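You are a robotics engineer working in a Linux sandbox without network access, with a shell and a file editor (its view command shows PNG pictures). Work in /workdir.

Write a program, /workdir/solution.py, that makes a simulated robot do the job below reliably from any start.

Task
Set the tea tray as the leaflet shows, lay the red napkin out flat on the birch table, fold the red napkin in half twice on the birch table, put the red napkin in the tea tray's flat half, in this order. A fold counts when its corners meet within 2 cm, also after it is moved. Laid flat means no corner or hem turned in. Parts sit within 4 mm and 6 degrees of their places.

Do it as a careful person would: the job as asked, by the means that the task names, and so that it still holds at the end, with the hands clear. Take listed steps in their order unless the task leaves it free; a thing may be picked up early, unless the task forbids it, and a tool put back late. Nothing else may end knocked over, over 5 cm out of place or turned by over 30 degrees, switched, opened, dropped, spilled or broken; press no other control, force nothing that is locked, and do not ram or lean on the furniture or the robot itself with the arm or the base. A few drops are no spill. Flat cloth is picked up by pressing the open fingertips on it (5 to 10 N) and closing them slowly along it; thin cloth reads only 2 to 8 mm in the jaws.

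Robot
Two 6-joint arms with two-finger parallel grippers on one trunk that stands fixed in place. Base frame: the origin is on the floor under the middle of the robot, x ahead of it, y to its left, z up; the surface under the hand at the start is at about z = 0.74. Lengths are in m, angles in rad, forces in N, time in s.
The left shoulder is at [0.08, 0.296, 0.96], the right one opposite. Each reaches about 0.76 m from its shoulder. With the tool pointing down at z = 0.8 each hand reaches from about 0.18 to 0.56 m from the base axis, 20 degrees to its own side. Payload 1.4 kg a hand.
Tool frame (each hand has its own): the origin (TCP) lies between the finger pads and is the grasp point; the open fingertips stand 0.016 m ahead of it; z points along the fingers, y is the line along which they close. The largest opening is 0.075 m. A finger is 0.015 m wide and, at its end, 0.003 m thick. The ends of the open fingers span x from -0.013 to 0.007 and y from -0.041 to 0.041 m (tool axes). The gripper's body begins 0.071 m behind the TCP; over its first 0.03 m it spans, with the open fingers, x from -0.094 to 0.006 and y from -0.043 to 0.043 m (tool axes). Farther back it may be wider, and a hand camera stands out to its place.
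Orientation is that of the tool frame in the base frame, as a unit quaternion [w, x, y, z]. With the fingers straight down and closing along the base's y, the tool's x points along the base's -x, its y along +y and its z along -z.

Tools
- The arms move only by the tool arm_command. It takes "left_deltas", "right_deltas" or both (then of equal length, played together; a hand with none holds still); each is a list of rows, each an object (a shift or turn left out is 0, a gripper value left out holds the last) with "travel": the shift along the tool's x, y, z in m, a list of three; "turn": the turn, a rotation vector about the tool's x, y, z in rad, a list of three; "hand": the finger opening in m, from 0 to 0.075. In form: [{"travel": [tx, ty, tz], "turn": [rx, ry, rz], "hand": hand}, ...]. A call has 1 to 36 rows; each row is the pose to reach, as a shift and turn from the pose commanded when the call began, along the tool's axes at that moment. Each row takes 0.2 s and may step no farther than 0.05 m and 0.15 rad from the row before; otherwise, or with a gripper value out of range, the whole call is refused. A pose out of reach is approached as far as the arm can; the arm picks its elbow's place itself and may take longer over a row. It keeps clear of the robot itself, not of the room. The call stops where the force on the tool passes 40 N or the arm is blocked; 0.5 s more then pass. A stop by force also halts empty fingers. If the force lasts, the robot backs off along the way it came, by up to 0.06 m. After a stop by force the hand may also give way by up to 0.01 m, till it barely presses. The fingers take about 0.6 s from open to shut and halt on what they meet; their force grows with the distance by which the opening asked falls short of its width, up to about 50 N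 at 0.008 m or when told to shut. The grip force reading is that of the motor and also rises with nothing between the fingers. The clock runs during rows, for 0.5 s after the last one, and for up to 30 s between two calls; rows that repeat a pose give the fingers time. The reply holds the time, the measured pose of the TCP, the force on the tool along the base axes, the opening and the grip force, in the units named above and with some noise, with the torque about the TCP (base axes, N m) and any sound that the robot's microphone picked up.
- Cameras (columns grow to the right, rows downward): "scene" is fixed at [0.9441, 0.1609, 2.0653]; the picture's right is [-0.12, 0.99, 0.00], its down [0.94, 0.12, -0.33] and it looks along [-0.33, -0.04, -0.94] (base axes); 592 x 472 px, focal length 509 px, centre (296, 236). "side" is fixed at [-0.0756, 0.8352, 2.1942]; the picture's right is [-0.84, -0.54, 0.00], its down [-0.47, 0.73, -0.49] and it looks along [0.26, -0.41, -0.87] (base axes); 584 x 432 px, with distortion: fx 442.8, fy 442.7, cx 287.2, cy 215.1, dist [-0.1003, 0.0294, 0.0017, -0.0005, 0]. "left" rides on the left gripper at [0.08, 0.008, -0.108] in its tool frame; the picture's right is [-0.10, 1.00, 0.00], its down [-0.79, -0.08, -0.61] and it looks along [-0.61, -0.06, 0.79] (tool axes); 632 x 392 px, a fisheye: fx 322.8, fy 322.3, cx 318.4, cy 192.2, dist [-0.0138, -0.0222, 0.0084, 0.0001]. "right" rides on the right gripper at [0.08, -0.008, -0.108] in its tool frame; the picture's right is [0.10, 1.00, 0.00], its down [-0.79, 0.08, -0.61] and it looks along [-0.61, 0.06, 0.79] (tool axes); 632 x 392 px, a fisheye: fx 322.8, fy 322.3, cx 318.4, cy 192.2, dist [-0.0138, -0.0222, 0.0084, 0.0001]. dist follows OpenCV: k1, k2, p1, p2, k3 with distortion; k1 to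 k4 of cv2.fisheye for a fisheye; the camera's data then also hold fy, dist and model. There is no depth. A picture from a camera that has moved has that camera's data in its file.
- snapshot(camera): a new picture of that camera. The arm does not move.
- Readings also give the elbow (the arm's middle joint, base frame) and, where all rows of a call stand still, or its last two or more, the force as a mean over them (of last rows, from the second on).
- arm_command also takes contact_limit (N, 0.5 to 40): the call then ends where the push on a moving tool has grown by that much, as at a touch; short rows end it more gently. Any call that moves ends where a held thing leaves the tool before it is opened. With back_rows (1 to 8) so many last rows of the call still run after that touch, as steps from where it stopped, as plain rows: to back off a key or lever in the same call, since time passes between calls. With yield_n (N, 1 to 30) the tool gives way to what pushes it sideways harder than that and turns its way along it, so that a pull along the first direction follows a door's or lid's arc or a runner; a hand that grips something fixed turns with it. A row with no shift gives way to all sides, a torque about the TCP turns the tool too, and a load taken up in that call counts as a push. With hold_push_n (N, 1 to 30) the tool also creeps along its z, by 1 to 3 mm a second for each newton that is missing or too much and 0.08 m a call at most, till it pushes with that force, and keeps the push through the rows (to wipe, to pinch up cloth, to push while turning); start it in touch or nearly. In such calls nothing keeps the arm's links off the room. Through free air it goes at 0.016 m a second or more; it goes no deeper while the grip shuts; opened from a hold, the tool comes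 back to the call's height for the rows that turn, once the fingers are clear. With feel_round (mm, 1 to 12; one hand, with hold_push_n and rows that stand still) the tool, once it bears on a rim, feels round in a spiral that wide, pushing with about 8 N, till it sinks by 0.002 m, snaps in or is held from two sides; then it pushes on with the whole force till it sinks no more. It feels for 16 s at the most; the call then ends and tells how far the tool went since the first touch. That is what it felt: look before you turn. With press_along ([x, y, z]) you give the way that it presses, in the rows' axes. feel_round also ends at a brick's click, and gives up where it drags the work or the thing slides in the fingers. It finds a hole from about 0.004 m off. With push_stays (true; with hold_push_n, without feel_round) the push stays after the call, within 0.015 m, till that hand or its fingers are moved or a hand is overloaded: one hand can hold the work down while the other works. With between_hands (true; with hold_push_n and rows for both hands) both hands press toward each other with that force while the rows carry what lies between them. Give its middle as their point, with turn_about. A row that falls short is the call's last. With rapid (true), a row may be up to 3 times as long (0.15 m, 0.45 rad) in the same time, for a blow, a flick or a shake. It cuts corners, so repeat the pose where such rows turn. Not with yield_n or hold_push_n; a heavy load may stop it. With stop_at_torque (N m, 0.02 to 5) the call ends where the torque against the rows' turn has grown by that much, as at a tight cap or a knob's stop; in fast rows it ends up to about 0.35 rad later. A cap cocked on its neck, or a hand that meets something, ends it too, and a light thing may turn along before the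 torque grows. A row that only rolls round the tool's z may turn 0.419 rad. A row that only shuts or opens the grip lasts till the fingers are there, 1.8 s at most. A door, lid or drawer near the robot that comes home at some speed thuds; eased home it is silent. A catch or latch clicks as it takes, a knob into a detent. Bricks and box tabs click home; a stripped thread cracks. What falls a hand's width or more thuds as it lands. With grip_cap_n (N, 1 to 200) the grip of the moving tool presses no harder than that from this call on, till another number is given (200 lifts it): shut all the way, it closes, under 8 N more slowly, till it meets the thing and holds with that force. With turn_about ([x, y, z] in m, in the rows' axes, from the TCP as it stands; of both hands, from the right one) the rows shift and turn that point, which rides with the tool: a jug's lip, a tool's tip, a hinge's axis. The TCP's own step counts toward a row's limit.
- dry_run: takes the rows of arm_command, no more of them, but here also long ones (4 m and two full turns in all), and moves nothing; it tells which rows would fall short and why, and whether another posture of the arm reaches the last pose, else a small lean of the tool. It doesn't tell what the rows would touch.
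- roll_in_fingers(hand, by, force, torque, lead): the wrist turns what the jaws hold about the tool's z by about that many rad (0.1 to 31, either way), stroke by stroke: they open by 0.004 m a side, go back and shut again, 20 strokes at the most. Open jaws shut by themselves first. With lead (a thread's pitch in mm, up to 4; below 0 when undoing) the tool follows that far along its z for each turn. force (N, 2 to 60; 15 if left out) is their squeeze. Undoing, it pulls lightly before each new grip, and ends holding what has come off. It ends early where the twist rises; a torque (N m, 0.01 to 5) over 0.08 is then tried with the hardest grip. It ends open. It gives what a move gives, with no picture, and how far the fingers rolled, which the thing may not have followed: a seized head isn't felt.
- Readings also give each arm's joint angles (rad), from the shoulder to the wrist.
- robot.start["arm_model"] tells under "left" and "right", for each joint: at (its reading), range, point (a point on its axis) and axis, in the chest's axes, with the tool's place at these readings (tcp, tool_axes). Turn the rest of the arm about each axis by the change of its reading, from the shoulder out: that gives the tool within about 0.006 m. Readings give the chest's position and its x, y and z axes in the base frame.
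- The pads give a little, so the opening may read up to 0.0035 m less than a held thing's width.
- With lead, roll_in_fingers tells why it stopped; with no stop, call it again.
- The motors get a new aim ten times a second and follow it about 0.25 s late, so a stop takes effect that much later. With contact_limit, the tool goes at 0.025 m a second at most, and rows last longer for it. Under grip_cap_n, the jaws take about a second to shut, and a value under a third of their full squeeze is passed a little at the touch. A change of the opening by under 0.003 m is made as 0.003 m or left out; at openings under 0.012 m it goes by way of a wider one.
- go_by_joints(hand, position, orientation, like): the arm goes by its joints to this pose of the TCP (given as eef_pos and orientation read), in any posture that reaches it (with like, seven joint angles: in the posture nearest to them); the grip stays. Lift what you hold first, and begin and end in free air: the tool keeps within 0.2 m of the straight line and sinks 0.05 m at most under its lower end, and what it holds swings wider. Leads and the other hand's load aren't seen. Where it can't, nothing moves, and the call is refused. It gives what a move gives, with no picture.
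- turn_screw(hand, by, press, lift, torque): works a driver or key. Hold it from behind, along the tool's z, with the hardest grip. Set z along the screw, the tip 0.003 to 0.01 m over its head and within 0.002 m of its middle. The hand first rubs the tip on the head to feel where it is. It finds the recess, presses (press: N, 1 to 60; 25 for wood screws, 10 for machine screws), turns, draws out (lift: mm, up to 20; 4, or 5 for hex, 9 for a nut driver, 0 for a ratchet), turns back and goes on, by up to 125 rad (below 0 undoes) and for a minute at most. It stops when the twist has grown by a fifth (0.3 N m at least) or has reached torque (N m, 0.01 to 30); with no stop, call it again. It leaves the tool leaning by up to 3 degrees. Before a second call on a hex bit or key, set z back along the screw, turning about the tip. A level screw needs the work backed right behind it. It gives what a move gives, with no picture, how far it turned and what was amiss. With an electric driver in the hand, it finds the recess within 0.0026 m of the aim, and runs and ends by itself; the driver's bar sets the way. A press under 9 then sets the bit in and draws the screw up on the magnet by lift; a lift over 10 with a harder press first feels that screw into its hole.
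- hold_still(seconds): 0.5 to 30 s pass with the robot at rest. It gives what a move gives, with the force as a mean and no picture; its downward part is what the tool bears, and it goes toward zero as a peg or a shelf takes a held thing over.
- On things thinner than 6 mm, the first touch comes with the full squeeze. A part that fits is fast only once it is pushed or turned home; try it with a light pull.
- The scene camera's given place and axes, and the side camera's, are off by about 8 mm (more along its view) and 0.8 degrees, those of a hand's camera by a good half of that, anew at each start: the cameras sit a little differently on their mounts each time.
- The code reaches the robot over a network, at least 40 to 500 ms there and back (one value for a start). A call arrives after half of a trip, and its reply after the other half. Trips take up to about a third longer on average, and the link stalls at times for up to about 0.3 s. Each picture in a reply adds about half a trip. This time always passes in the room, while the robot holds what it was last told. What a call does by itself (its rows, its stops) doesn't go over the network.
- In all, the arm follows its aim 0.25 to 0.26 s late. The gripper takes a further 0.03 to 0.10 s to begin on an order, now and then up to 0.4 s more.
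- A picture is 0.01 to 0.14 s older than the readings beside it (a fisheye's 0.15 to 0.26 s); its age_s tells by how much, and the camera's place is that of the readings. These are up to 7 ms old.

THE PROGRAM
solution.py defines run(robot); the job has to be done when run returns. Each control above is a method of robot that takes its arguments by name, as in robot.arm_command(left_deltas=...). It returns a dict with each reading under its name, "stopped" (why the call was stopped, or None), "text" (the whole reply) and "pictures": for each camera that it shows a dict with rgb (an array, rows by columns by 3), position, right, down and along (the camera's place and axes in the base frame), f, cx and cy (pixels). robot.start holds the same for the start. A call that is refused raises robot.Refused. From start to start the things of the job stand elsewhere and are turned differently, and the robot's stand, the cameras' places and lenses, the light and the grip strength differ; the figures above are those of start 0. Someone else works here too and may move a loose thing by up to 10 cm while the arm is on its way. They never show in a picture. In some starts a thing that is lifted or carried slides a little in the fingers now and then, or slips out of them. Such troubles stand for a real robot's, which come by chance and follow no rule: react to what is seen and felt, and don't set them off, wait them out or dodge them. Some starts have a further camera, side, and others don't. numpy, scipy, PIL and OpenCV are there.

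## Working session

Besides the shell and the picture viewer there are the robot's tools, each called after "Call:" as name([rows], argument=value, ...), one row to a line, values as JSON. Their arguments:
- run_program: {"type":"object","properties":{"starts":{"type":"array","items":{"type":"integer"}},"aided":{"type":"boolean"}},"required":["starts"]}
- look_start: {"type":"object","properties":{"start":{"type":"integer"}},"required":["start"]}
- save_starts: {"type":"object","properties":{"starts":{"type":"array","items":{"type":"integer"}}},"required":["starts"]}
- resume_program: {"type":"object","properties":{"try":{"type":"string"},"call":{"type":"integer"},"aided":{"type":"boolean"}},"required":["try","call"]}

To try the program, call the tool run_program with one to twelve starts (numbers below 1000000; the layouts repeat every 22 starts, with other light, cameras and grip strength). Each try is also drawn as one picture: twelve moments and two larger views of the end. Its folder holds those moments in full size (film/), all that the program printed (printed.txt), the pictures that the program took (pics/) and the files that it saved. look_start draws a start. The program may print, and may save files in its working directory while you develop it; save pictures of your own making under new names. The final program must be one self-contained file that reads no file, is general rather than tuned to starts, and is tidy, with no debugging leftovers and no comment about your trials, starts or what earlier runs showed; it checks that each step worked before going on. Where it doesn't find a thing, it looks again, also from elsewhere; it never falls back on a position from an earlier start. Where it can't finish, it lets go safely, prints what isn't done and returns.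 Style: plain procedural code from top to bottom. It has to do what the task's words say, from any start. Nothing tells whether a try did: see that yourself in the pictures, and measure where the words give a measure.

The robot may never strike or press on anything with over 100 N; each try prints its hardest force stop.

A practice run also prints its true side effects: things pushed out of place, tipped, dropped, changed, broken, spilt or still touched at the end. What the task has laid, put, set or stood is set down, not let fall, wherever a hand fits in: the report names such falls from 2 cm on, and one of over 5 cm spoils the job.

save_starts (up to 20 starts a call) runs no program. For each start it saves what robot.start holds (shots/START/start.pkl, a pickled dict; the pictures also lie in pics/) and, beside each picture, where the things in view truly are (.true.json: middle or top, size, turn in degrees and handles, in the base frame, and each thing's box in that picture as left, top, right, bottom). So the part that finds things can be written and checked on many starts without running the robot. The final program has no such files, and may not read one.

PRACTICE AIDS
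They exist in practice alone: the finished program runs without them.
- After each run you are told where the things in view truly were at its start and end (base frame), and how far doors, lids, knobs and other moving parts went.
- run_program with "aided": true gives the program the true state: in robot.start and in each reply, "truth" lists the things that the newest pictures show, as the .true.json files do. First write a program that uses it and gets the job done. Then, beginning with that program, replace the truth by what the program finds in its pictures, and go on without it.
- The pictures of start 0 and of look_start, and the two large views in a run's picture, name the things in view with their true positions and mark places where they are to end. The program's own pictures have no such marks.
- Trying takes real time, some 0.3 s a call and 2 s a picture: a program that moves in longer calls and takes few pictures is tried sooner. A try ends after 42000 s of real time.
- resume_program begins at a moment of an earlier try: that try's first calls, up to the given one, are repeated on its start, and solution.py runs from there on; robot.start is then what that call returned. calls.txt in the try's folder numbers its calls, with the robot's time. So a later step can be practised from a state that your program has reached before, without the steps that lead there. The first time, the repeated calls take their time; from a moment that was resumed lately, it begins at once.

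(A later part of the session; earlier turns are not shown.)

```bash
cd /workdir && cat src/h_fold.py src/e_cloth.py src_dev.py exp/f1.py exp/f2.py
```

```text
# ---------------------------------------------------------------- folding

BITE = 0.018                               # a pleat reaches this far up between the fingers
HANG = SIDE / 2 - BITE                     # how far the hems hang below the fingertips


def lifted_to(far):
    """Steps that lift cloth by its crease till it hangs free, and carry it to `far` from where it is to end."""
    high = HANG + 0.035
    return [(0, 0, 0.4 * high), (0, 0, 0.8 * high)] + [(share, share * far, high) for share in (0.25, 0.5, 0.75, 1)]


def first_fold_places(w):
    """Ways to lay the first fold: the crease is drawn toward the robot's left, and some way on so that no hem stays
    rolled under. Each is (worth, the crease's middle, the direction across it, trailing sign, tip-over, steps)."""
    steps = lifted_to(0.2) + [(1, 0.19, HANG + 0.01), (1, 0.12, 0.075), (1, 0.055, 0.01), (1, 0, 0)]
    places = []
    for ahead, aside, across in grid((0.08, 0.02), (0.09, 0.03), (15 * DEG, 15 * DEG)) + (0.16, -0.25, -60 * DEG):
        middle = table_spot(w, ahead, aside)
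        things, edges = free_room(w, rim_of(middle + 0.04 * toward(across), across, (SIDE / 4 + 0.04, SIDE / 2)))
        if things > 0.005 and edges > -0.07:
            worth = crease_mark(w, middle, across + np.pi / 2, SIDE / 4 - 0.01)
            worth += 0.5 * aside - 5 * max(0, 0.025 - things) - 3 * max(0, 0.01 - edges)
            places.append((worth, middle - (SIDE / 4 - BITE) * toward(across), across, 1, 35 * DEG, steps))
    return places


def second_fold_places(w):
    """Ways to lay the second fold: it is drawn up over the table's near edge, which sweeps all four layers back."""
    places = []
    for ahead, aside, across, tip_over in grid((0.03, 0.015), (0.06, 0.03), (15 * DEG, 15 * DEG), (20 * DEG, 20 * DEG)):
        ahead, across, tip_over = ahead + 0.15, across + 15 * DEG, tip_over + 10 * DEG
        crease = table_spot(w, ahead, aside - 0.24)
        things, edges = free_room(w, rim_of(crease - (SIDE / 4 - BITE) * toward(across), across, (SIDE / 4, SIDE / 4)))
        behind = min(0.045 + SIDE / 4 * np.sin(across), table_spot(w, 0, aside - 0.24)[0] - PLATE[0] - 0.022)
        far = (ahead + behind) / np.cos(across)
        if things > 0.01 and behind > 0.02 + SIDE / 4 * np.sin(across):
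            worth = 0.2 * tip_over - across + 2 * aside - 10 * max(0, 0.005 - edges) - 5 * max(0, 0.04 - things)
            steps = lifted_to(far) + [(1, far, HANG - 0.03), (1, 0.02, 0.02), (1, 0, 0)]
            places.append((worth, crease, across, -1, tip_over, steps))
    return places


def middle_lines(corners, first, inset):
    """The hands' spots on the line from the middle of a side to the middle of the opposite one."""
    left, right = (np.roll(corners, -first, 0)[index:index + 2].mean(0) for index in (0, 2))
    along = unit(left - right)
    return {"left": left - inset[0] * along, "right": right + inset[1] * along}


def plan_fold(w, lines, places):
    """The best way to fold along one of `lines` (the hands' spots on it) onto one of `places`: a mark and the routes."""
    plans = []
    for spots in lines:
        along = spots["left"] - spots["right"]
        closing, reach = bearing(along) - np.pi / 2, np.linalg.norm(along) / 2
        choices = [(worth, crease_spots(middle, across, reach), {hand: across for hand in HANDS},
                    wrapped(across - closing), sign * toward(across), *way) for worth, middle, across, sign, *way in places]
        plans.append(plan_carry(w, spots, {hand: closing for hand in HANDS}, choices, (30, 3, 1)))
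    return max(plans, key=lambda plan: plan[0])


def fold(w, red, lines, places, forces, lag):
    """Lift the napkin by a middle line and lay it down with both halves trailing. True if that went as planned."""
    mark, routes = plan_fold(w, lines, places)
    print("  fold", round(mark, 2), routes and describe(routes))  #DBG
    if not routes or not take_cloth(w, red, routes, forces):
        return False
    done = carry(w, routes, 0.1, lag)
    w["crease"] = [apply(hand_pose(w, hand), UP * TIP)[:2] for hand in HANDS]
    withdraw(w, HANDS)
    return done


def first_fold(w, red, corners):
    lines = [middle_lines(corners, first, (0.018, 0.018)) for first in range(4)]
    return fold(w, red, lines, first_fold_places(w), {"left": 7, "right": 7}, 0.008)


def second_fold(w, red, corners):
    first = np.linalg.norm(corners + sides_of(corners) / 2 - np.mean(w["crease"], 0), axis=1).argmin()
    return fold(w, red, [middle_lines(corners, first, (0.012, 0.006))], second_fold_places(w), {"left": 7, "right": 11}, 0)


# ---------------------------------------------------------------- putting the napkin in the tray

def plan_to_tray(w, spot, closing, held, inward):
    """The left hand's best route for drawing the folded napkin by its closed corner into the tray's flat half."""
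    tray, best = w["places"]["tray"], (-np.inf, None)
    trail = toward(tray[2] - 135 * DEG)
    frames, marks = tool_choices(w, "left", spot, closing)
    marks = marks - 10 * wrapped(TURNS, np.pi) ** 2 - SLIDING / 2
    turn = wrapped(bearing(trail) - inward)
    for nearer in (0, 0.012):
        middle = apply(on_table(tray), (-nearer, (INSERT_EDGE - TRAY_INSIDE[1]) / 2, 0))[:2]
        tip = np.r_[middle + turned(held, turn), TABLE_Z + TRAY_FLOOR + 0.012]
        for index in np.argsort(-marks)[:6]:
            start = frames[index]
            end = pose(tip, rot(turn * UP) @ start[:3, :3]) @ pose(-TIP * UP)
            steps = [(0.06, 0, 0.035), (0.5, 0.08, 0.035), (1, 0.16, 0.035), (1, 0.08, 0.03), (1, 0.02, 0.02), (1, 0, 0)]
            routes = routes_of(w, {"left": start}, {"left": end}, turn, trail, steps)
            mark = route_mark(w, routes)
            if mark > 0 and min(mark, marks[index]) - 20 * nearer > best[0]:
                best = (min(mark, marks[index]) - 20 * nearer, routes)
    return best


def put_in_tray(w, red, corners, kind=0, force=11):
    corner = corners[np.linalg.norm(corners - w["crease"][0], axis=1).argmin()]
    inward = bearing(corners.mean(0) - corner)
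    closing = inward - (kind == 2) * np.pi / 4
    held = corner + (0.04 * toward(inward) if kind < 2 else 0.03 * toward(closing) + 0.014 * toward(closing + np.pi / 2))
    slide = toward(closing) * PINCH / 2 * (kind != 1)
    mark, routes = plan_to_tray(w, held - toward(closing) * PINCH / 2, closing, held - corners.mean(0), inward)
    print("  to tray", round(mark, 2), routes and describe(routes))  #DBG
    if not routes or not take_cloth(w, red, routes, {"left": force}, slide):
        return False
    routes["left"][1] = shifted(routes["left"][1], np.r_[slide, 0])
    done = carry(w, routes, 0.08)
    withdraw(w, ["left"])
    return done


# ---------------------------------------------------------------- seeing the napkin

CELL = 0.002                               # of the map on which the napkin is drawn, and between points of its outline
SIDE = 0.31                                # of the napkin


def map_axes(w):
    table = w["places"]["table"]
    return table[0] + np.arange(-0.48, 0.3, CELL), table[1] + np.arange(-0.68, 0.4, CELL)


def red_map(w, view, level=0.002):
    """A map of the table from a picture: 1 where it shows the napkin, -1 where something else, 0 where nothing."""
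    tint = top_view(view, tints(w, view), *map_axes(w), level)
    shows = top_view(view, view["free"], *map_axes(w), level) > 0.99
    return shows * np.where((tint[..., 0] > 0.27) & (tint[..., 1] > -0.08), 1, -1).astype(np.float32)


def smoothed(ring_of_points, reach):
    weights = np.hanning(2 * reach + 3)[1:-1]
    return sum(np.roll(ring_of_points, by - reach, 0) * weight for by, weight in enumerate(weights / weights.sum()))


def napkin_outline(w, red):
    """Evenly spaced points round the largest red patch of a map, anticlockwise."""
    patches = cv2.morphologyEx(np.uint8(red > 0), cv2.MORPH_OPEN, np.ones((2, 2), np.uint8), anchor=(0, 0))
    patches = np.roll(patches, (1, 1), (0, 1))
    cells = max(cv2.findContours(patches, cv2.RETR_EXTERNAL, cv2.CHAIN_APPROX_NONE)[0], key=cv2.contourArea)[:, 0]
    xs, ys = map_axes(w)
    points = smoothed(np.c_[xs[cells[:, 1]], ys[cells[:, 0]]], 2)
    along = np.r_[0, np.cumsum(np.linalg.norm(np.diff(points, axis=0), axis=1))]
    return np.transpose([np.interp(np.arange(0, along[-1], CELL), along, values) for values in points.T])


def cross(a, b):
    return a[..., 0] * b[..., 1] - a[..., 1] * b[..., 0]


def bearing(v):
    return np.arctan2(v[..., 1], v[..., 0])


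def toward(angle):
    return np.stack([np.cos(angle), np.sin(angle)], -1)


def wrapped(angle, period=2 * np.pi):
    return (angle + period / 2) % period - period / 2


def area_of(outline):
    return cross(outline, np.roll(outline, -1, 0)).sum() / 2


def corner_marks(outline):
    """How much each point of an outline looks like a corner of the napkin (0 to 1), and the way inward from it."""
    marks = 1
    for reach, angle, leeway in ((7, 100, 30), (14, 95, 28), (24, 92, 30)):
        ahead, behind = (unit(np.roll(outline, by, 0) - outline) for by in (-reach, reach))
        inside = (bearing(behind) - bearing(ahead)) % (2 * np.pi)
        marks = marks / (1 + ((inside / DEG - angle) / leeway) ** 2)
    return marks, bearing(ahead) + inside / 2


def likely_corners(outline):
    """The indices of an outline's most corner-like points."""
    marks = corner_marks(outline)[0]
    return np.flatnonzero((marks >= np.max([np.roll(marks, by) for by in range(-12, 13)], 0)) & (marks > 0.02))


def likely_hems(outline):
    """Pairs of likely corners with a whole hem between them, anticlockwise, as (mark, first, second); the best first."""
    marks, hems = corner_marks(outline)[0], []
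    for first in likely_corners(outline):
        for second in likely_corners(outline):
            hem = np.roll(outline, -first, 0)[:(second - first) % len(outline) + 1]
            length, span = len(hem) * CELL, np.linalg.norm(hem[-1] - hem[0])
            if 0.55 * SIDE < length < 1.15 * SIDE:
                notches = np.maximum(-wrapped(np.diff(bearing(np.diff(hem[::8], axis=0)))), 0).sum()
                doubt = ((length - 0.97 * SIDE) / 0.08) ** 2 + ((length - span) / 0.1) ** 2 + (notches / 0.7) ** 2
                hems.append((np.sqrt(marks[first] * marks[second]) / (1 + doubt), first, second))
    return sorted(hems, reverse=True)


def turned(points, angle):
    return np.asarray(points) @ rot(angle * UP)[:2, :2].T


def sides_of(corners):
    return np.roll(corners, -1, 0) - corners


def beyond(corners, points):
    """How far points lie outside a polygon whose corners run anticlockwise (below 0: inside)."""
    return cross(points[:, None] - corners, unit(sides_of(corners))).max(1)


def four_corners(outline):
    """The corners of the four straight sides that fit an outline best, anticlockwise."""
    corners = cv2.boxPoints(cv2.minAreaRect(np.float32(outline))).astype(float)
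    corners = corners[::int(np.sign(area_of(corners)))]

    def misfit(x):
        return np.r_[beyond(x.reshape(4, 2), outline), 0.1 * (x - corners.ravel())]

    return least_squares(misfit, corners.ravel(), loss="cauchy", f_scale=0.002).x.reshape(4, 2)


def see_napkin(w):
    """The map of the napkin and its outline, seen with the hands out of the way."""
    park(w)
    red = red_map(w, take(w, w["fixed"][0]))
    return red, napkin_outline(w, red)

# ---- dev wrapper
import pickle, sys, os, traceback, time
np.set_printoptions(precision=4,suppress=True,linewidth=170)
class Logged:
    def __init__(s,robot): s.r=robot; s.start=robot.start; s.Refused=robot.Refused; s.log=[('start',{},dict(robot.start))]; s.truth={}; s.states={}; s.note(robot.start); s.t=0
    def note(s,r):
        for t in r.get('truth') or []: s.truth[t['name']]=t
        s.t=r.get('t',getattr(s,'t',0))
    def __getattr__(s,name):
        def call(**kw):
            r=getattr(s.r,name)(**kw); s.log.append((name,kw,r)); s.note(r)
            x=[l[:230] for l in r['text'].split('\n') if not l.startswith(('left_','right_','chest','t:','left joints allow','right joints allow','taken','stops so far','head pan'))]
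            if x: print('  !!',len(s.log)-1,r.get('t'),x[0][:32]+' (contact)' if 'changed by as much as was asked' in x[0] else x)
            return r
        return call
def checkpoint(w,tag):
    pickle.dump({k:v for k,v in w.items() if k!='robot'},open(f'w_{tag}.pkl','wb')); print('CHECKPOINT',tag,'call',len(w['robot'].log)-1,'t',w['robot'].t)
def remember(w):
    if hasattr(w['robot'],'states'): w['robot'].states[len(w['robot'].log)]=pickle.dumps({k:v for k,v in w.items() if k not in('robot','reading')})
def restore(robot,path):
    w=pickle.load(open(path,'rb')); w['robot']=robot; return w
def truth(w,name):
    t=getattr(w['robot'],'truth',{}).get(name)
    return t and ((t['centre'],t['tilt']) if name in PARTS else t)
def tcorners(w):
    T=w['robot'].truth; tb=T['birch table']['top']
    return apply(on_table(w['places']['table'])@inverse(on_table(np.r_[tb[:2],0])),T['red napkin']['own_corners'])
def shot(w,tag,cams=('scene',)):
    remember(w)
    for c in cams: take(w,c)
    t=w['robot'].truth.get('red napkin')
    if not t: print('SHOT',len(w['robot'].log)-len(cams),tag,'t',round(w['robot'].t)); return
    c=np.array(t['own_corners']); I=lambda x: np.round(np.array(x)*1000).astype(int).tolist()
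    print('SHOT',len(w['robot'].log)-len(cams),tag,'t',round(w['robot'].t),'open',t['lies_open'],'top',I(t['top_z']-.74),'sides',I(np.linalg.norm(c-np.roll(c,-1,0),axis=1)),'diag',I(np.linalg.norm(c[:2]-c[2:],axis=1)),'z',I(c[:,2]-.74),'w',I([opening(w,'left')*10,opening(w,'right')*10]))
def describe(routes):
    return {h[0]:[tuple(int(x) for x in np.round([(bearing(r[i][:2,1])-np.pi/2)/DEG,np.arccos(-r[i][2,2])/DEG])) for i in (0,-1)] for h,r in routes.items()}
def resumed(robot,path):
    w=restore(robot,path); w['reading']=robot.hold_still(seconds=.5); settle(w); w['chance']=np.random.default_rng(0); return w
def run_number(): return int(os.getcwd().split('/')[-1].split('_')[0])
def start_number(): return int(os.getcwd().split('start')[-1].split('_')[0])
_run=run
def run(robot):
    out=sys.stdout; sys.stdout=open('dbg.txt','w',buffering=1); robot=Logged(robot)
    try: _run(robot)
    except Exception: traceback.print_exc(file=sys.stdout); print('CRASH',traceback.format_exc()[-300:],file=out)
    finally:
        for e in robot.log:
            for p in (e[2].get('pictures') or {}).values():
                if isinstance(p.get('rgb'),np.ndarray): p['jpg']=None
        pickle.dump(robot.log,open('log.pkl','wb')); pickle.dump(robot.states,open('states.pkl','wb')); sys.stdout=out
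def gaps(w):
    c=tcorners(w); return {f'{i}{j}':int(np.linalg.norm(c[i]-c[j])*1000) for i in range(4) for j in range(i)}
def seen(w,tag):
    red,o=see_napkin(w); c=four_corners(o); shot(w,tag); print(tag.upper(),gaps(w),np.round(np.linalg.norm(sides_of(c),axis=1)*1000),round(np.abs(beyond(c,o)).max()*1000)); checkpoint(w,tag); return red,c
def cloth(w,stage=0,kind=0):
    if stage<1:
        red,c=lay_flat(w); checkpoint(w,'flat')
        if not is_flat(napkin_outline(w,red)): return
    if stage<2:
        red,o=see_napkin(w)
        if not first_fold(w,red,four_corners(o)): print('FAILED fold1')
    if stage<3:
        red,c=seen(w,'fold1')
        if area_of(c)>.7*SIDE**2: return
        if not second_fold(w,red,c): print('FAILED fold2')
    red,c=seen(w,'fold2')
    if area_of(c)>.4*SIDE**2: return
    if not put_in_tray(w,red,c,kind): print('FAILED tray')
    take(w,'left'); seen(w,'tray')
def run_all(robot):
    w=make_world(robot); views=calibrate(w)
    try: set_tray(w,views)
    except RuntimeError as e: print('PARTS FAILED',e)
    park(w); checkpoint(w,'parts'); cloth(w,0,start_number()%3)
def begin(robot):
    w=make_world(robot); views=calibrate(w)
    for n in PARTS:
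        t=robot.truth.get(n)
        if t: w['parts'][n]=pose(np.array(t['centre'])-UP*height(n)/2+np.r_[w['places']['table'][:2]-robot.truth['birch table']['top'][:2],0])
    return w
def run(robot):
    w=begin(robot); r=lay_flat(w); print('RESULT',bool(r)); checkpoint(w,'flat')
```

```bash
cd /workdir && cat src/a_base.py && sed -n 1,60p build.py && cat cs.py t40.py t35.py
```

```text
"""Set the tea tray, lay the napkin flat, fold it twice and put it in the tray.

Poses are 4 x 4 matrices in the base frame; lengths are in metres and angles in radians.
The dict `w` holds all that the program knows about the robot and the room.
"""
import cv2
import numpy as np
from scipy.optimize import least_squares
from scipy.spatial.distance import cdist
from scipy.spatial.transform import Rotation

HANDS = ("left", "right")
JOINTS = [0, 1, 3, 4, 5, 6]            # the readings list a seventh joint, which is rigid
TABLE_Z = 0.74
OPEN = 0.075
TIP = 0.016                            # the fingertips stand this far ahead of the TCP
UP = np.array([0.0, 0.0, 1.0])
DEG = np.pi / 180


# ---------------------------------------------------------------- geometry

def unit(v):
    v = np.asarray(v, float)
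    return v / np.maximum(np.linalg.norm(v, axis=-1, keepdims=True), 1e-12)


def rot(v):
    """Rotation matrix of a rotation vector."""
    x, y, z = v
    angle = np.sqrt(x * x + y * y + z * z) + 1e-12
    k = np.array([[0, -z, y], [z, 0, -x], [-y, x, 0]]) / angle
    return np.eye(3) + np.sin(angle) * k + (1 - np.cos(angle)) * k @ k


def rotvec(matrix):
    return Rotation.from_matrix(matrix).as_rotvec()


def pose(position=(0, 0, 0), turn=np.eye(3)):
    matrix = np.eye(4)
    matrix[:3, :3], matrix[:3, 3] = turn, position
    return matrix


def small_motion(x):
    return pose(x[:3], rot(x[3:6]))


def on_table(place):
    """Pose of a thing that lies on the table at (x, y, yaw)."""
    return pose((place[0], place[1], TABLE_Z), rot((0, 0, place[2])))


def inverse(matrix):
    return pose(-matrix[:3, :3].T @ matrix[:3, 3], matrix[:3, :3].T)


def apply(matrix, points):
    return np.asarray(points, float) @ matrix[:3, :3].T + matrix[:3, 3]


def shifted(matrix, by):
    return pose(matrix[:3, 3] + by, matrix[:3, :3])


def tool(azimuth, lean):
    """Tool axes: level fingers that point down, leaned by `lean` toward `azimuth`."""
    return rot((0, 0, azimuth)) @ rot((0, -lean, 0)) @ np.diag([-1.0, 1.0, -1.0])


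def between(a, b, share):
    turn = rot(share * rotvec(b[:3, :3] @ a[:3, :3].T))
    return pose(a[:3, 3] + share * (b[:3, 3] - a[:3, 3]), turn @ a[:3, :3])


def apart(a, b):
    """Distance and angle between two poses."""
    return np.linalg.norm(a[:3, 3] - b[:3, 3]), np.linalg.norm(rotvec(a[:3, :3] @ b[:3, :3].T))


# ---------------------------------------------------------------- the arms' kinematics

def forward(arm, q):
    """Tool pose and the joints' places for joint angles q."""
    turn, shift, places = np.eye(3), np.zeros(3), []
    for point, axis, angle in zip(arm["points"], arm["axes"], q - arm["at"]):
        places.append(turn @ point + shift)
        step = rot(turn @ axis * angle)
        turn, shift = step @ turn, step @ (shift - places[-1]) + places[-1]
    return pose(shift, turn) @ arm["tool"], np.array(places)


def make_arm(start, hand):
    """Link lengths and joint directions, from the model that the robot gives of itself."""
    model, chest = start["arm_model"][hand], np.array(start["chest position"])
    arm = {"points": np.array(model["point"])[JOINTS] + chest, "axes": unit(np.array(model["axis"])[JOINTS]),
           "at": np.array(model["at"])[JOINTS], "range": np.array(model["range"])[JOINTS],
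           "tool": pose(model["tcp"] + chest, Rotation.from_matrix(np.transpose(model["tool_axes"])).as_matrix())}
    square = np.array([0, 0, np.pi / 2, 0, np.pi / 2, 0])
    tip, places = forward(arm, square)
    axes = [rotvec(forward(arm, square + step)[0][:3, :3] @ tip[:3, :3].T) for step in np.eye(6)]
    wrist = np.array([places[4, 0], places[0, 1], places[5, 2]])
    fore = places[3] - places[2]
    arm.update(base=places[0], shoulder=places[1] - places[0], upper=places[2, 2] - places[1, 2],
               fore=np.hypot(fore[0], fore[2]), crank=np.arctan2(fore[2], fore[0]), link=wrist[0] - places[3, 0],
               wrist=apply(inverse(tip), wrist), signs=np.sign([axes[0][2], axes[4][2], axes[5][0]]))
    return arm


def solve_joints(arm, target):
    """Joint angles for a tool pose, or for each of many. Out of reach, the elbow's bend comes out below zero."""
    wrist = np.moveaxis(target[..., :3, :3] @ arm["wrist"] + target[..., :3, 3] - arm["base"], -1, 0)
    swing = np.arctan2(wrist[1], wrist[0])
    x, y, z = np.moveaxis(target[..., :3, 1:3], (-2, -1), (0, 1))
    x, y = np.cos(swing) * x + np.sin(swing) * y, np.cos(swing) * y - np.sin(swing) * x
    pitch, yaw = np.arctan2(-z[1], x[1]), np.arcsin(np.clip(y[1], -1, 1))
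    roll = np.arctan2(np.sin(pitch) * x[0] + np.cos(pitch) * z[0],
                      np.cos(yaw) * y[0] - np.sin(yaw) * (np.cos(pitch) * x[0] - np.sin(pitch) * z[0]))
    out = np.hypot(wrist[0], wrist[1]) - arm["shoulder"][0] - arm["link"] * np.cos(pitch)
    high = wrist[2] - arm["shoulder"][2] + arm["link"] * np.sin(pitch)
    cosine = (out ** 2 + high ** 2 - arm["upper"] ** 2 - arm["fore"] ** 2) / (2 * arm["upper"] * arm["fore"])
    bend = np.arccos(np.clip(cosine, -1, 1))
    lift = np.arctan2(out, high) - np.arctan2(arm["fore"] * np.sin(bend), arm["upper"] + arm["fore"] * np.cos(bend))
    elbow = bend + arm["crank"]
    return np.stack([arm["signs"][0] * swing, lift, elbow - np.maximum(cosine - 1, 0), pitch - lift - elbow + np.pi / 2,
                     np.pi / 2 + arm["signs"][1] * yaw, arm["signs"][2] * roll], -1)


# Per arm: joint offsets (6), sag of the three lifting joints (3), the base's seat (6), the camera's seat (6).
ARM_SIGMA = np.r_[[0.05] * 6, [0.04] * 3, [0.006] * 3, [0.012] * 3, 0.0035, 0.0035, 0.006, [0.006] * 3]


def base_seat(arm, errors):
    return pose(arm["base"]) @ small_motion(errors[9:15]) @ pose(-arm["base"])


def correction(arm, errors, q):
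    """The motion that takes the tool from where it is read to where it is."""
    read, places = forward(arm, q)
    levers = np.linalg.norm(apply(read, (-0.04, 0, -0.15))[:2] - places[1:4, :2], axis=1) - (0.3, 0.3, 0.06)
    offsets = errors[:6] + np.r_[0, errors[6:9] * levers * 3, 0, 0]
    return base_seat(arm, errors) @ forward(arm, q + offsets)[0] @ inverse(read)


def best_correction(w, hand, q):
    """The same, with what the hand's last picture added."""
    return w["local"][hand] @ correction(w["arms"][hand], w["errors"][hand], q)


def as_read(w, hand, target):
    """The pose that the arm will read when its tool truly is at `target`."""
    read = target
    for _ in range(3):
        read = inverse(best_correction(w, hand, solve_joints(w["arms"][hand], read))) @ target
    return read


def joint_room(w, hand, target):
    """How far the arm is from being stretched out and its joints from their ends (below 0: out of reach)."""
    arm, errors = w["arms"][hand], w["errors"][hand]
    q = solve_joints(arm, inverse(base_seat(arm, errors)) @ target)
    bend = q[..., 2] - arm["crank"] - max(errors[2], 0)
    ends = np.minimum(q - errors[:6] - arm["range"][:, 0], arm["range"][:, 1] - q + errors[:6]).min(-1)
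    return np.minimum(ends, 0.98 - np.cos(np.maximum(bend, 0)) + np.minimum(bend, 0))


def joints_now(w, hand):
    return np.array(w["reading"][hand + "_joint angles"])[JOINTS]


def read_pose(w, hand):
    s, x, y, z = w["reading"][hand + "_orientation"]
    return pose(w["reading"][hand + "_eef_pos"], Rotation.from_quat([x, y, z, s]).as_matrix())


def hand_pose(w, hand):
    return best_correction(w, hand, joints_now(w, hand)) @ read_pose(w, hand)


def opening(w, hand):
    return w["reading"][hand + "_width"]


# ---------------------------------------------------------------- moving

def play(w, paths, grips=None, **options):
    """Run rows of tool poses, one list per hand; `grips` holds an opening, or one per row. True if all ran."""
    count = max(len(path) for path in paths.values())
    for first in range(0, count, 36):
        rows = {}
        for hand, path in paths.items():
            rows[hand + "_deltas"] = []
            origin = inverse(w["commanded"][hand])
            for index in range(first, min(first + 36, count)):
                w["commanded"][hand] = as_read(w, hand, path[min(index, len(path) - 1)])
                step = origin @ w["commanded"][hand]
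                row = {"travel": step[:3, 3].tolist(), "turn": rotvec(step[:3, :3]).tolist()}
                if grips and hand in grips:
                    row["hand"] = float(np.clip(np.broadcast_to(grips[hand], count)[index], 0, OPEN))
                rows[hand + "_deltas"].append(row)
        w["reading"] = w["robot"].arm_command(**rows, **options)
        cut_short = bool(w["reading"]["stopped"]) or "out of reach" in w["reading"]["text"]
        if cut_short or "hold_push_n" in options:
            for hand in paths:
                w["commanded"][hand] = read_pose(w, hand)
        if cut_short:
            return False
    return True


def aim(w, hand):
    """Where the tool has been told to be."""
    commanded = w["commanded"][hand]
    return best_correction(w, hand, solve_joints(w["arms"][hand], commanded)) @ commanded


def rows_along(routes, speed):
    """Rows that lead each hand through its list of poses, in step, with a soft start and end."""
    legs = [max(max(apart(a, b)[0] / speed, apart(a, b)[1] / min(0.6, 5 * speed)) for a, b in pairs) + 1e-6
            for pairs in zip(*[zip(route, route[1:]) for route in routes.values()])]
    marks = np.r_[0, np.cumsum(legs)]
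    count = int(np.ceil(marks[-1] / 0.2))
    pace = np.r_[0.5, np.ones(count - 1), 0.5] if count > 1 else np.ones(1)
    steps = np.interp(np.cumsum(pace) / pace.sum() * marks[-1], marks, np.arange(len(marks)))
    legs = np.minimum(steps.astype(int), len(legs) - 1)
    return {hand: [between(route[leg], route[leg + 1], step - leg) for step, leg in zip(steps, legs)]
            for hand, route in routes.items()}


def move_hands(w, routes, speed=0.2, grips=None, rest=0, **options):
    """Move one or both hands through their lists of poses."""
    paths = rows_along({hand: [aim(w, hand)] + list(route) for hand, route in routes.items()}, speed)
    return play(w, {hand: path + path[-1:] * rest for hand, path in paths.items()}, grips, **options)


def move(w, hand, *route, speed=0.2, grip=None, rest=0, **options):
    return move_hands(w, {hand: route}, speed, None if grip is None else {hand: grip}, rest, **options)


def come_to_rest(w):
    """Wait till the soft joints have stopped creeping."""
    for _ in range(5):
        before = [read_pose(w, hand) for hand in HANDS]
        w["reading"] = w["robot"].hold_still(seconds=0.5)
        if max(apart(a, read_pose(w, hand))[0] for a, hand in zip(before, HANDS)) < 0.0003:
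            break


def sink_to(w, hand, target, **options):
    """Go down to a pose and rest there. Friction leaves the joints off their aim, by the same amount after each
    such descent, so from here on the reading is taken for the aim."""
    done = move(w, hand, target, speed=0.04, **options)
    come_to_rest(w)
    w["commanded"][hand] = read_pose(w, hand)
    print("    sunk", np.round((hand_pose(w, hand)[:3, 3] - target[:3, 3]) * 1000, 1))  #DBG
    return done


def come_down(w, hand, target, grip=None):
    """Reach a pose in free air from above, with every joint coming from the same side as the last time."""
    aside = 0.008 * unit(np.cross(UP, target[:3, 3] - w["arms"][hand]["base"]))
    move(w, hand, shifted(target, 0.012 * UP + aside), shifted(target, 0.012 * UP), speed=0.06, grip=grip)
    return sink_to(w, hand, target)


def set_grip(w, hand, width, rows=2, **options):
    return play(w, {hand: [aim(w, hand)] * rows}, {hand: width}, **options)


def make_world(robot):
    w = {"robot": robot, "reading": robot.start, "arms": {hand: make_arm(robot.start, hand) for hand in HANDS},
         "errors": {hand: np.zeros(len(ARM_SIGMA)) for hand in HANDS},
         "local": {hand: np.eye(4) for hand in HANDS}, "parts": {}, "set": [], "held": {},
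         "chance": np.random.default_rng(0),
         "fixed": [name for name in robot.start["pictures"] if name not in HANDS]}
    w["errors"].update({name: np.zeros(6) for name in w["fixed"]})
    w["commanded"] = {hand: read_pose(w, hand) for hand in HANDS}
    w["mounts"] = {hand: inverse(read_pose(w, hand)) @ stated_pose(robot.start["pictures"][hand]) for hand in HANDS}
    return w

#!/usr/bin/env python3
import sys,glob
final='--final' in sys.argv; extra=[a for a in sys.argv[1:] if not a.startswith('--')]
s=''.join(open(f).read() for f in sorted(glob.glob('src/*.py')))
if final: s=''.join(l for l in s.splitlines(True) if not l.rstrip().endswith('#DBG')).rstrip()+'\n'
else:
    open('lib.py','w').write(s+'\ndef run(robot): pass\n'*('def run(' not in s)+open('src_dev.py').read())
    s+=''.join(open(f).read() for f in extra)+open('src_dev.py').read()
compile(s,'solution.py','exec')
if '--lib' not in sys.argv: open('solution.py','w').write(s)
# cs.py RUN [tags] [cams] : sheet of SHOT pictures; scene pictures are redrawn from above
from dv import *
import sys,re
def topim(w,v,res=.002,level=.002):
    tb=w['places']['table']; xs=tb[0]+np.arange(.08,-.44,-res); ys=tb[1]+np.arange(.2 if '-w' in sys.argv else -.0,-.62,-res)
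    return np.clip(top_view(v,v['rgb'],xs,ys,level),0,255).astype(np.uint8).copy()
if __name__=='__main__':
    a=[x for x in sys.argv[1:] if x[0]!='-']; tags=a[1].split(',') if len(a)>1 and a[1]!='all' else None; cams=a[2].split(',') if len(a)>2 else ['scene']
    ims=[];L=[];cols=0
    for d in sorted(sum([glob.glob(f'runs/{x}*') for x in a[0].split(',')],[])):
        run=d[5:]; n=0; log=load(run)
        for l in open(d+'/dbg.txt'):
            if l.startswith('SHOT') and (tags is None or l.split()[2] in tags):
                c=int(l.split()[1]); w=state(run,c)
                while c<len(log) and log[c][0]=='snapshot':
                    if log[c][1]['camera'] in cams:
                        v=view_at(w,log,c)
                        im=topim(w,v) if v['name']=='scene' else cv2.resize(np.uint8(255*(v['rgb'][:,120:520]/255)**.8),(310,260),interpolation=cv2.INTER_AREA) if v['name'] in HANDS else cv2.resize(np.uint8(v['rgb']),(310,260))
                        ims.append(im); L.append(f'{run[9:]} {l.split()[2]} {v["name"][0]}'); n+=1
                    c+=1
        cols=max(cols,n)
    cols=int(a[3]) if len(a)>3 else min(cols,6)
    sheet(ims,'a',cols,float(a[4]) if len(a)>4 else 1,L)
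# heap + after first stroke, enlarged, with true corners
from dv import *
import sys
ims=[];L=[]
def top(w,v,T,res=.0012):
    tb=w['places']['table']; xs=tb[0]+np.arange(-.02,-.43,-res); ys=tb[1]+np.arange(-.08,-.62,-res)
    im=np.clip(top_view(v,v['rgb'],xs,ys,.005),0,255).astype(np.uint8).copy()
    c=apply(on_table(tb)@inverse(on_table(np.r_[T['birch table']['top'][:2],0])),T['red napkin']['own_corners'])
    for i,p in enumerate(c):
        q=(int((ys[0]-p[1])/res),int((xs[0]-p[0])/res)); cv2.circle(im,q,3,(0,255,255),-1); cv2.putText(im,str(i),q,0,.5,(0,255,255),1)
    return im
for s in sys.argv[2].split(','):
    run=f'{sys.argv[1]}_start{s}'; log=load(run); k=0
    for l in open(f'runs/{run}/dbg.txt'):
        if l.startswith('SHOT') and l.split()[2]=='flat':
            if str(k) in sys.argv[3].split(','):
                c=int(l.split()[1]); w=state(run,c); v=view_at(w,log,c); T={t['name']:t for t in log[c][2]['truth']}
                ims.append(top(w,v,T)); L.append(f'{s} {k}')
            k+=1
sheet(ims,'a',4,1,L)
from dv import *
import sys
run=sys.argv[1]; log=load(run); w=state(run,calls(run)[0]); h=sys.argv[4] if len(sys.argv)>4 else 'left'
for i in range(int(sys.argv[2]),int(sys.argv[3])):
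    m,a,r=log[i]
    if m=='snapshot': print(i,'snap',a['camera'],[(t['name'],t['centre'],t.get('tilt')) for t in r.get('truth') or [] if t['name'] in sys.argv[5:]]); continue
    if m=='hold_still': continue
    w['reading']=r; p=hand_pose(w,h)
    print(i,round(r['t']),len(a.get(h+'_deltas',[])),{k:v for k,v in a.items() if 'deltas' not in k and k!='press_along'},np.round(p[:3,3],3),'lean',round(np.arccos(-p[2,2])/DEG),'w',r[h+'_width'],'F',r[h+'_ft_force'],(r['stopped'] or '')[:40])
```

```bash
cd /workdir && for s in 154 155 156 159 160 161 163 166 167 174; do echo "== $s"; grep -E "^(FLAT|SHOT .* flat|RESULT)" runs/048_start$s/dbg.txt | awk '/^SHOT/{o=$7; top=$9; z=""; for(i=1;i<=NF;i++) if($i=="z"){z=$(i+1)$(i+2)$(i+3)$(i+4)}; t=$5} /^FLAT/{sub(/^FLAT /,""); print t, o, top, z, $0} /^RESULT/{print}' | tr -s ' ' | sed 's/\.\]/]/g; s/\. / /g' | head -11; done
```

```text
== 154
78 0.35 54 [25,1,10,1] [] 0.331 [154 241 190 162] [23 16 15 3] 37 lacks [ 43 116 144 163]
113 0.61 46 [9,1,1,1] ['spread'] 0.604 [253 155 256 352] [12 12 8 26] 15 lacks [ 4 2 114 119]
154 0.7 41 [1,8,1,1] ['comb'] 0.701 [325 227 203 363] [30 20 0 22] 21 lacks [ 5 5 64 130]
230 0.96 30 [1,7,30,1] ['lay'] 0.964 [306 303 308 306] [13 13 8 2] 13 lacks [17 14 3 14]
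271 0.83 7 [1,7,-57,-53] ['push'] 0.822 [257 304 253 317] [1 5 1 3] 5 lacks [52 53 7 4]
305 0.99 9 [1,7,1,1] ['draw'] 1.001 [308 317 307 310] [ 4 5 10 3] 8 lacks [4 4 4 6]
355 0.78 8 [1,7,-53,-91] ['push'] 0.778 [317 257 306 224] [2 2 6 3] 16 lacks [85 42 4 7]
389 0.93 27 [1,7,1,1] ['draw'] 0.931 [316 319 309 269] [ 3 14 6 4] 22 lacks [42 4 6 6]
420 0.9 29 [1,7,1,1] ['draw'] 0.908 [313 313 312 259] [ 4 14 11 5] 19 lacks [53 4 12 9]
498 0.98 10 [1,7,1,7] ['lay'] 0.993 [317 308 306 308] [15 5 7 2] 10 lacks [11 5 5 9]
543 0.84 7 [1,7,-56,-52] ['push'] 0.837 [318 257 305 259] [2 4 6 2] 4 lacks [ 1 1 57 52]
== 155
68 0.36 49 [21,1,21,1] [] 0.34 [175 232 193 156] [15 6 11 7] 34 lacks [ 6 139 125 162]
99 0.45 39 [1,3,16,1] ['spread'] 0.434 [340 265 95 221] [33 65 3 2] 34 lacks [172 87 89 24]
135 0.66 30 [1,2,-68,1] ['comb'] 0.629 [230 167 372 345] [ 1 3 10 117] 48 lacks [ 75 85 4 123]
162 0.77 30 [1,2,1,1] ['draw'] 0.753 [312 165 334 345] [ 6 4 5 80] 45 lacks [ 6 60 3 128]
243 0.98 13 [1,4,1,1] ['lay'] 0.997 [307 306 311 319] [ 7 3 5 20] 14 lacks [ 6 15 5 6]
275 0.85 8 [1,-55,-46,1] ['push'] 0.834 [313 259 307 258] [1 4 4 5] 4 lacks [ 1 3 56 53]
304 0.99 7 [1,-1,-16,1] ['draw'] 1.009 [315 318 309 310] [20 9 4 3] 16 lacks [18 4 3 2]
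329 1.0 8 [1,1,1,1] ['draw'] 0.993 [317 311 307 305] [13 7 4 2] 10 lacks [11 5 5 5]
364 0.86 6 [1,-57,-38,1] ['push'] 0.848 [253 307 271 316] [1 5 2 2] 7 lacks [56 36 5 3]
392 0.65 6 [1,-115,-109,1] ['draw'] 0.641 [199 308 200 311] [4 5 4 3] 3 lacks [ 4 3 114 112]
418 0.97 6 [1,-24,-18,1] ['draw'] 0.974 [311 315 308 297] [ 5 23 5 4] 20 lacks [15 18 6 6]
== 156
76 0.37 69 [9,1,1,1] [] 0.343 [241 305 184 95] [12 64 15 1] 30 lacks [208 121 99 12]
110 0.68 41 [1,2,1,1] ['spread'] 0.669 [293 133 319 337] [ 6 41 5 23] 31 lacks [ 5 6 52 163]
153 0.76 30 [1,6,1,1] ['comb'] 0.761 [335 296 173 325] [26 6 6 12] 15 lacks [ 7 6 131 17]
230 0.98 15 [1,6,1,1] ['lay'] 0.982 [306 306 310 314] [20 6 5 23] 17 lacks [21 21 9 6]
273 0.85 6 [1,6,-48,-45] ['push'] 0.844 [254 307 268 315] [4 6 5 5] 5 lacks [55 45 8 5]
307 1.0 7 [1,6,1,1] ['draw'] 1.002 [308 311 311 314] [10 9 8 5] 7 lacks [9 9 4 7]
346 0.84 6 [1,6,-52,-53] ['push'] 0.838 [256 307 262 315] [2 6 4 6] 4 lacks [54 51 7 4]
379 1.0 6 [1,6,1,1] ['draw'] 1.015 [307 315 307 326] [11 6 12 4] 10 lacks [ 5 7 2 10]
408 0.99 7 [1,6,1,1] ['draw'] 0.993 [306 307 309 315] [9 6 8 7] 7 lacks [10 8 4 9]
481 0.55 31 [1,6,1,12] ['lay'] 0.539 [253 185 243 229] [ 7 16 13 8] 32 lacks [ 43 6 154 72]
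520 0.71 23 [11,-8,1,11] ['comb'] 0.724 [295 205 308 273] [ 1 11 17 6] 12 lacks [ 3 37 19 116]
== 159
73 0.38 54 [7,0,1,1] [] 0.364 [209 281 202 114] [10 27 27 0] 25 lacks [134 197 2 67]
107 0.55 46 [1,1,-3,1] ['spread'] 0.555 [232 147 265 353] [22 12 15 27] 29 lacks [ 14 4 126 122]
142 0.56 42 [1,1,1,1] ['comb'] 0.557 [174 259 239 327] [11 29 51 9] 48 lacks [ 7 4 136 133]
195 0.57 42 [1,0,1,3] ['miss'] 0.566 [204 279 254 286] [11 34 75 35] 56 lacks [ 10 48 108 132]
232 0.68 39 [18,1,1,9] ['comb'] 0.683 [363 179 239 309] [61 9 27 4] 33 lacks [ 21 9 91 121]
301 0.97 20 [1,3,1,8] ['lay'] 0.983 [312 307 309 305] [2 9 6 3] 11 lacks [4 8 5 8]
335 0.85 6 [1,3,-50,-58] ['push'] 0.848 [314 264 306 260] [3 5 5 2] 11 lacks [50 46 3 7]
365 0.99 8 [1,3,1,8] ['draw'] 1.014 [316 309 314 311] [6 5 3 3] 4 lacks [3 1 4 1]
393 0.99 8 [1,3,1,8] ['draw'] 1.007 [312 313 311 309] [4 6 5 3] 4 lacks [4 4 4 4]
RESULT True
== 160
83 0.32 55 [14,1,26,1] [] 0.292 [155 231 186 134] [19 7 9 2] 29 lacks [156 215 1 94]
119 0.64 47 [1,1,-26,1] ['spread'] 0.624 [246 179 257 364] [35 15 1 39] 23 lacks [ 27 3 104 110]
167 0.86 31 [24,1,1,1] ['comb'] 0.866 [294 291 284 321] [ 3 67 11 9] 52 lacks [ 0 2 83 37]
242 0.9 19 [1,7,1,0] ['lay'] 0.913 [301 291 312 304] [55 13 10 4] 38 lacks [62 33 4 9]
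276 0.95 20 [1,7,1,9] ['draw'] 0.965 [302 308 314 306] [24 14 8 5] 17 lacks [31 16 3 9]
312 0.83 7 [1,7,-52,-47] ['push'] 0.821 [251 307 257 317] [3 6 3 9] 7 lacks [ 2 5 62 55]
348 0.99 7 [1,7,1,-1] ['draw'] 1.006 [311 321 310 307] [12 11 9 3] 12 lacks [13 8 4 5]
381 0.99 11 [1,7,1,11] ['draw'] 0.999 [311 312 309 310] [14 7 8 4] 10 lacks [13 7 5 7]
423 0.85 7 [1,7,-58,-42] ['push'] 0.824 [246 308 263 315] [1 8 3 6] 5 lacks [ 1 4 68 49]
458 0.64 7 [1,7,-112,-110] ['draw'] 0.636 [313 200 306 196] [3 2 9 2] 6 lacks [ 1 2 115 114]
490 0.97 7 [1,7,-16,-9] ['draw'] 0.958 [310 300 309 296] [5 5 9 4] 6 lacks [16 4 2 18]
== 161
80 0.32 54 [9,1,38,1] [] 0.3 [196 229 132 248] [44 16 3 65] 57 lacks [ 41 102 119 199]
119 0.37 47 [1,1,35,-90] ['spread'] 0.357 [149 258 246 296] [ 4 14 20 145] 67 lacks [ 45 90 96 204]
158 0.52 43 [1,1,1,-35] ['comb'] 0.518 [324 284 112 254] [48 35 19 1] 30 lacks [133 137 24 27]
191 0.55 44 [1,1,1,1] ['draw'] 0.534 [339 244 128 267] [22 41 7 7] 30 lacks [109 164 7 43]
194 0.55 44 [1,1,1,1] ['miss'] 0.534 [339 230 138 291] [22 41 3 27] 31 lacks [109 164 7 43]
239 0.71 34 [4,1,1,1] ['comb'] 0.711 [330 288 190 286] [16 18 54 15] 47 lacks [ 16 10 102 68]
242 0.71 34 [4,1,1,1] ['miss'] 0.711 [330 288 190 285] [16 19 54 15] 46 lacks [ 16 10 101 68]
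281 0.82 35 [1,6,1,1] ['comb'] 0.818 [316 300 222 300] [16 12 3 17] 13 lacks [23 8 2 88]
355 0.91 20 [1,6,1,1] ['lay'] 0.915 [311 305 306 270] [ 2 23 8 2] 18 lacks [ 2 18 42 14]
394 0.85 29 [1,6,1,1] ['comb'] 0.855 [263 310 270 310] [12 6 3 2] 10 lacks [51 41 6 3]
422 0.9 25 [1,6,1,1] ['stroke'] 0.898 [287 308 274 308] [5 6 2 2] 4 lacks [ 5 1 27 37]
== 163
68 0.36 55 [24,1,1,1] [] 0.326 [148 160 234 210] [ 5 25 16 23] 38 lacks [ 5 141 113 187]
101 0.71 38 [1,1,1,1] ['spread'] 0.703 [274 148 342 372] [ 6 44 10 58] 39 lacks [ 4 2 72 151]
139 0.82 34 [1,8,1,1] ['comb'] 0.831 [312 220 299 328] [ 7 13 8 19] 20 lacks [10 5 10 89]
190 0.85 32 [1,8,1,1] ['miss'] 0.846 [305 242 289 323] [12 9 18 21] 16 lacks [17 10 8 79]
228 0.93 24 [14,8,1,1] ['comb'] 0.929 [323 309 290 292] [14 12 9 31] 23 lacks [ 7 11 57 10]
293 0.89 19 [1,8,1,1] ['lay'] 0.912 [313 254 309 318] [17 1 7 6] 11 lacks [46 12 7 8]
316 0.91 19 [1,8,1,1] ['stroke'] 0.91 [267 309 294 314] [ 3 8 5 11] 15 lacks [42 15 7 7]
354 0.87 12 [1,8,1,-51] ['push'] 0.875 [317 294 308 257] [ 5 26 7 4] 23 lacks [41 49 8 5]
384 0.99 8 [1,8,1,1] ['draw'] 1.006 [308 314 311 314] [ 7 5 10 5] 7 lacks [6 5 3 8]
423 0.84 8 [1,8,-55,-55] ['push'] 0.833 [317 257 306 258] [5 0 7 3] 5 lacks [ 2 1 53 58]
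453 1.0 8 [1,8,1,-1] ['draw'] 1.028 [309 323 308 320] [ 5 2 12 3] 9 lacks [1 1 1 7]
== 166
70 0.38 56 [26,1,1,1] [] 0.359 [165 158 243 215] [ 6 20 5 11] 37 lacks [ 8 116 111 195]
101 0.7 48 [2,0,-25,1] ['spread'] 0.699 [317 141 277 364] [40 15 1 27] 23 lacks [ 23 1 60 122]
141 0.83 34 [1,1,1,1] ['comb'] 0.832 [267 297 263 318] [ 4 6 25 7] 21 lacks [ 2 2 45 54]
206 0.98 11 [1,2,1,1] ['lay'] 0.993 [311 302 314 310] [8 9 6 3] 7 lacks [ 8 10 1 8]
243 0.85 4 [1,2,-54,-55] ['push'] 0.828 [317 258 309 251] [2 2 5 3] 3 lacks [ 1 1 59 55]
273 0.99 8 [1,2,1,1] ['draw'] 1.002 [306 314 312 311] [7 6 8 3] 6 lacks [8 8 2 5]
299 0.98 9 [1,2,1,1] ['draw'] 0.995 [307 305 313 314] [7 6 6 4] 5 lacks [8 8 1 8]
RESULT True
== 167
76 0.37 55 [12,1,21,1] [] 0.35 [205 259 191 121] [11 30 11 3] 25 lacks [ 44 134 116 158]
111 0.66 51 [2,1,-8,3] ['spread'] 0.664 [368 271 168 279] [63 18 23 4] 34 lacks [ 7 40 54 148]
150 0.87 34 [3,7,1,10] ['comb'] 0.857 [320 313 293 261] [ 7 7 16 50] 39 lacks [ 2 6 98 18]
225 0.97 10 [1,7,1,5] ['lay'] 0.976 [316 310 307 306] [36 10 7 4] 26 lacks [35 8 6 8]
265 0.86 7 [1,7,-43,-58] ['push'] 0.831 [317 266 305 248] [2 2 6 2] 7 lacks [59 44 5 8]
298 0.99 18 [1,7,1,18] ['draw'] 0.996 [308 315 308 311] [ 9 6 11 4] 9 lacks [11 5 4 9]
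327 0.98 17 [1,7,1,17] ['draw'] 0.993 [309 310 308 313] [11 6 7 6] 9 lacks [11 6 5 8]
368 0.86 7 [1,7,-54,-55] ['push'] 0.838 [315 261 304 261] [4 4 7 4] 5 lacks [ 2 2 54 52]
401 0.77 7 [1,7,-75,-77] ['draw'] 0.762 [309 241 306 237] [ 3 2 10 6] 7 lacks [ 4 2 76 76]
432 0.99 18 [1,7,1,18] ['draw'] 1.0 [309 314 308 313] [10 6 9 6] 8 lacks [10 5 5 8]
510 0.98 11 [1,7,4,4] ['lay'] 0.987 [317 309 307 311] [32 7 7 5] 23 lacks [28 5 5 8]
== 174
76 0.35 58 [13,1,3,1] [] 0.316 [164 121 238 211] [ 4 6 3 15] 31 lacks [ 1 117 113 236]
110 0.59 49 [4,3,-65,1] ['spread'] 0.562 [236 181 377 415] [ 2 16 1 163] 71 lacks [ 78 108 12 112]
151 0.81 31 [1,1,-26,1] ['comb'] 0.808 [329 206 302 322] [41 12 1 13] 34 lacks [ 31 9 7 106]
181 0.83 28 [1,1,1,1] ['draw'] 0.826 [310 211 314 316] [ 4 9 3 16] 9 lacks [ 7 10 8 101]
215 0.82 28 [1,1,1,1] ['miss'] 0.82 [310 211 314 316] [ 4 9 3 26] 15 lacks [ 7 20 8 101]
257 0.86 35 [7,1,1,1] ['comb'] 0.858 [308 253 296 295] [5 9 3 8] 12 lacks [ 9 13 7 58]
335 0.97 12 [1,1,1,1] ['lay'] 0.981 [312 304 308 310] [22 9 6 3] 17 lacks [22 10 3 9]
366 0.86 5 [1,1,-41,-51] ['push'] 0.847 [315 267 308 255] [3 2 5 3] 3 lacks [54 43 3 6]
399 1.0 7 [1,1,1,6] ['draw'] 1.007 [307 314 312 314] [8 7 8 4] 5 lacks [8 7 2 6]
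430 0.84 5 [1,1,-55,-53] ['push'] 0.831 [318 254 309 256] [5 3 6 3] 4 lacks [ 2 3 57 55]
462 0.79 4 [1,1,-74,-74] ['draw'] 0.765 [309 240 305 240] [4 1 6 6] 5 lacks [ 1 4 73 75]
```

```bash
cd /workdir && python3 cs.py 048 flat scene 16 0.4 && python3 -c "
from PIL import Image; print(Image.open('v/a.png').size)"
```

```text
(1984, 936)
```

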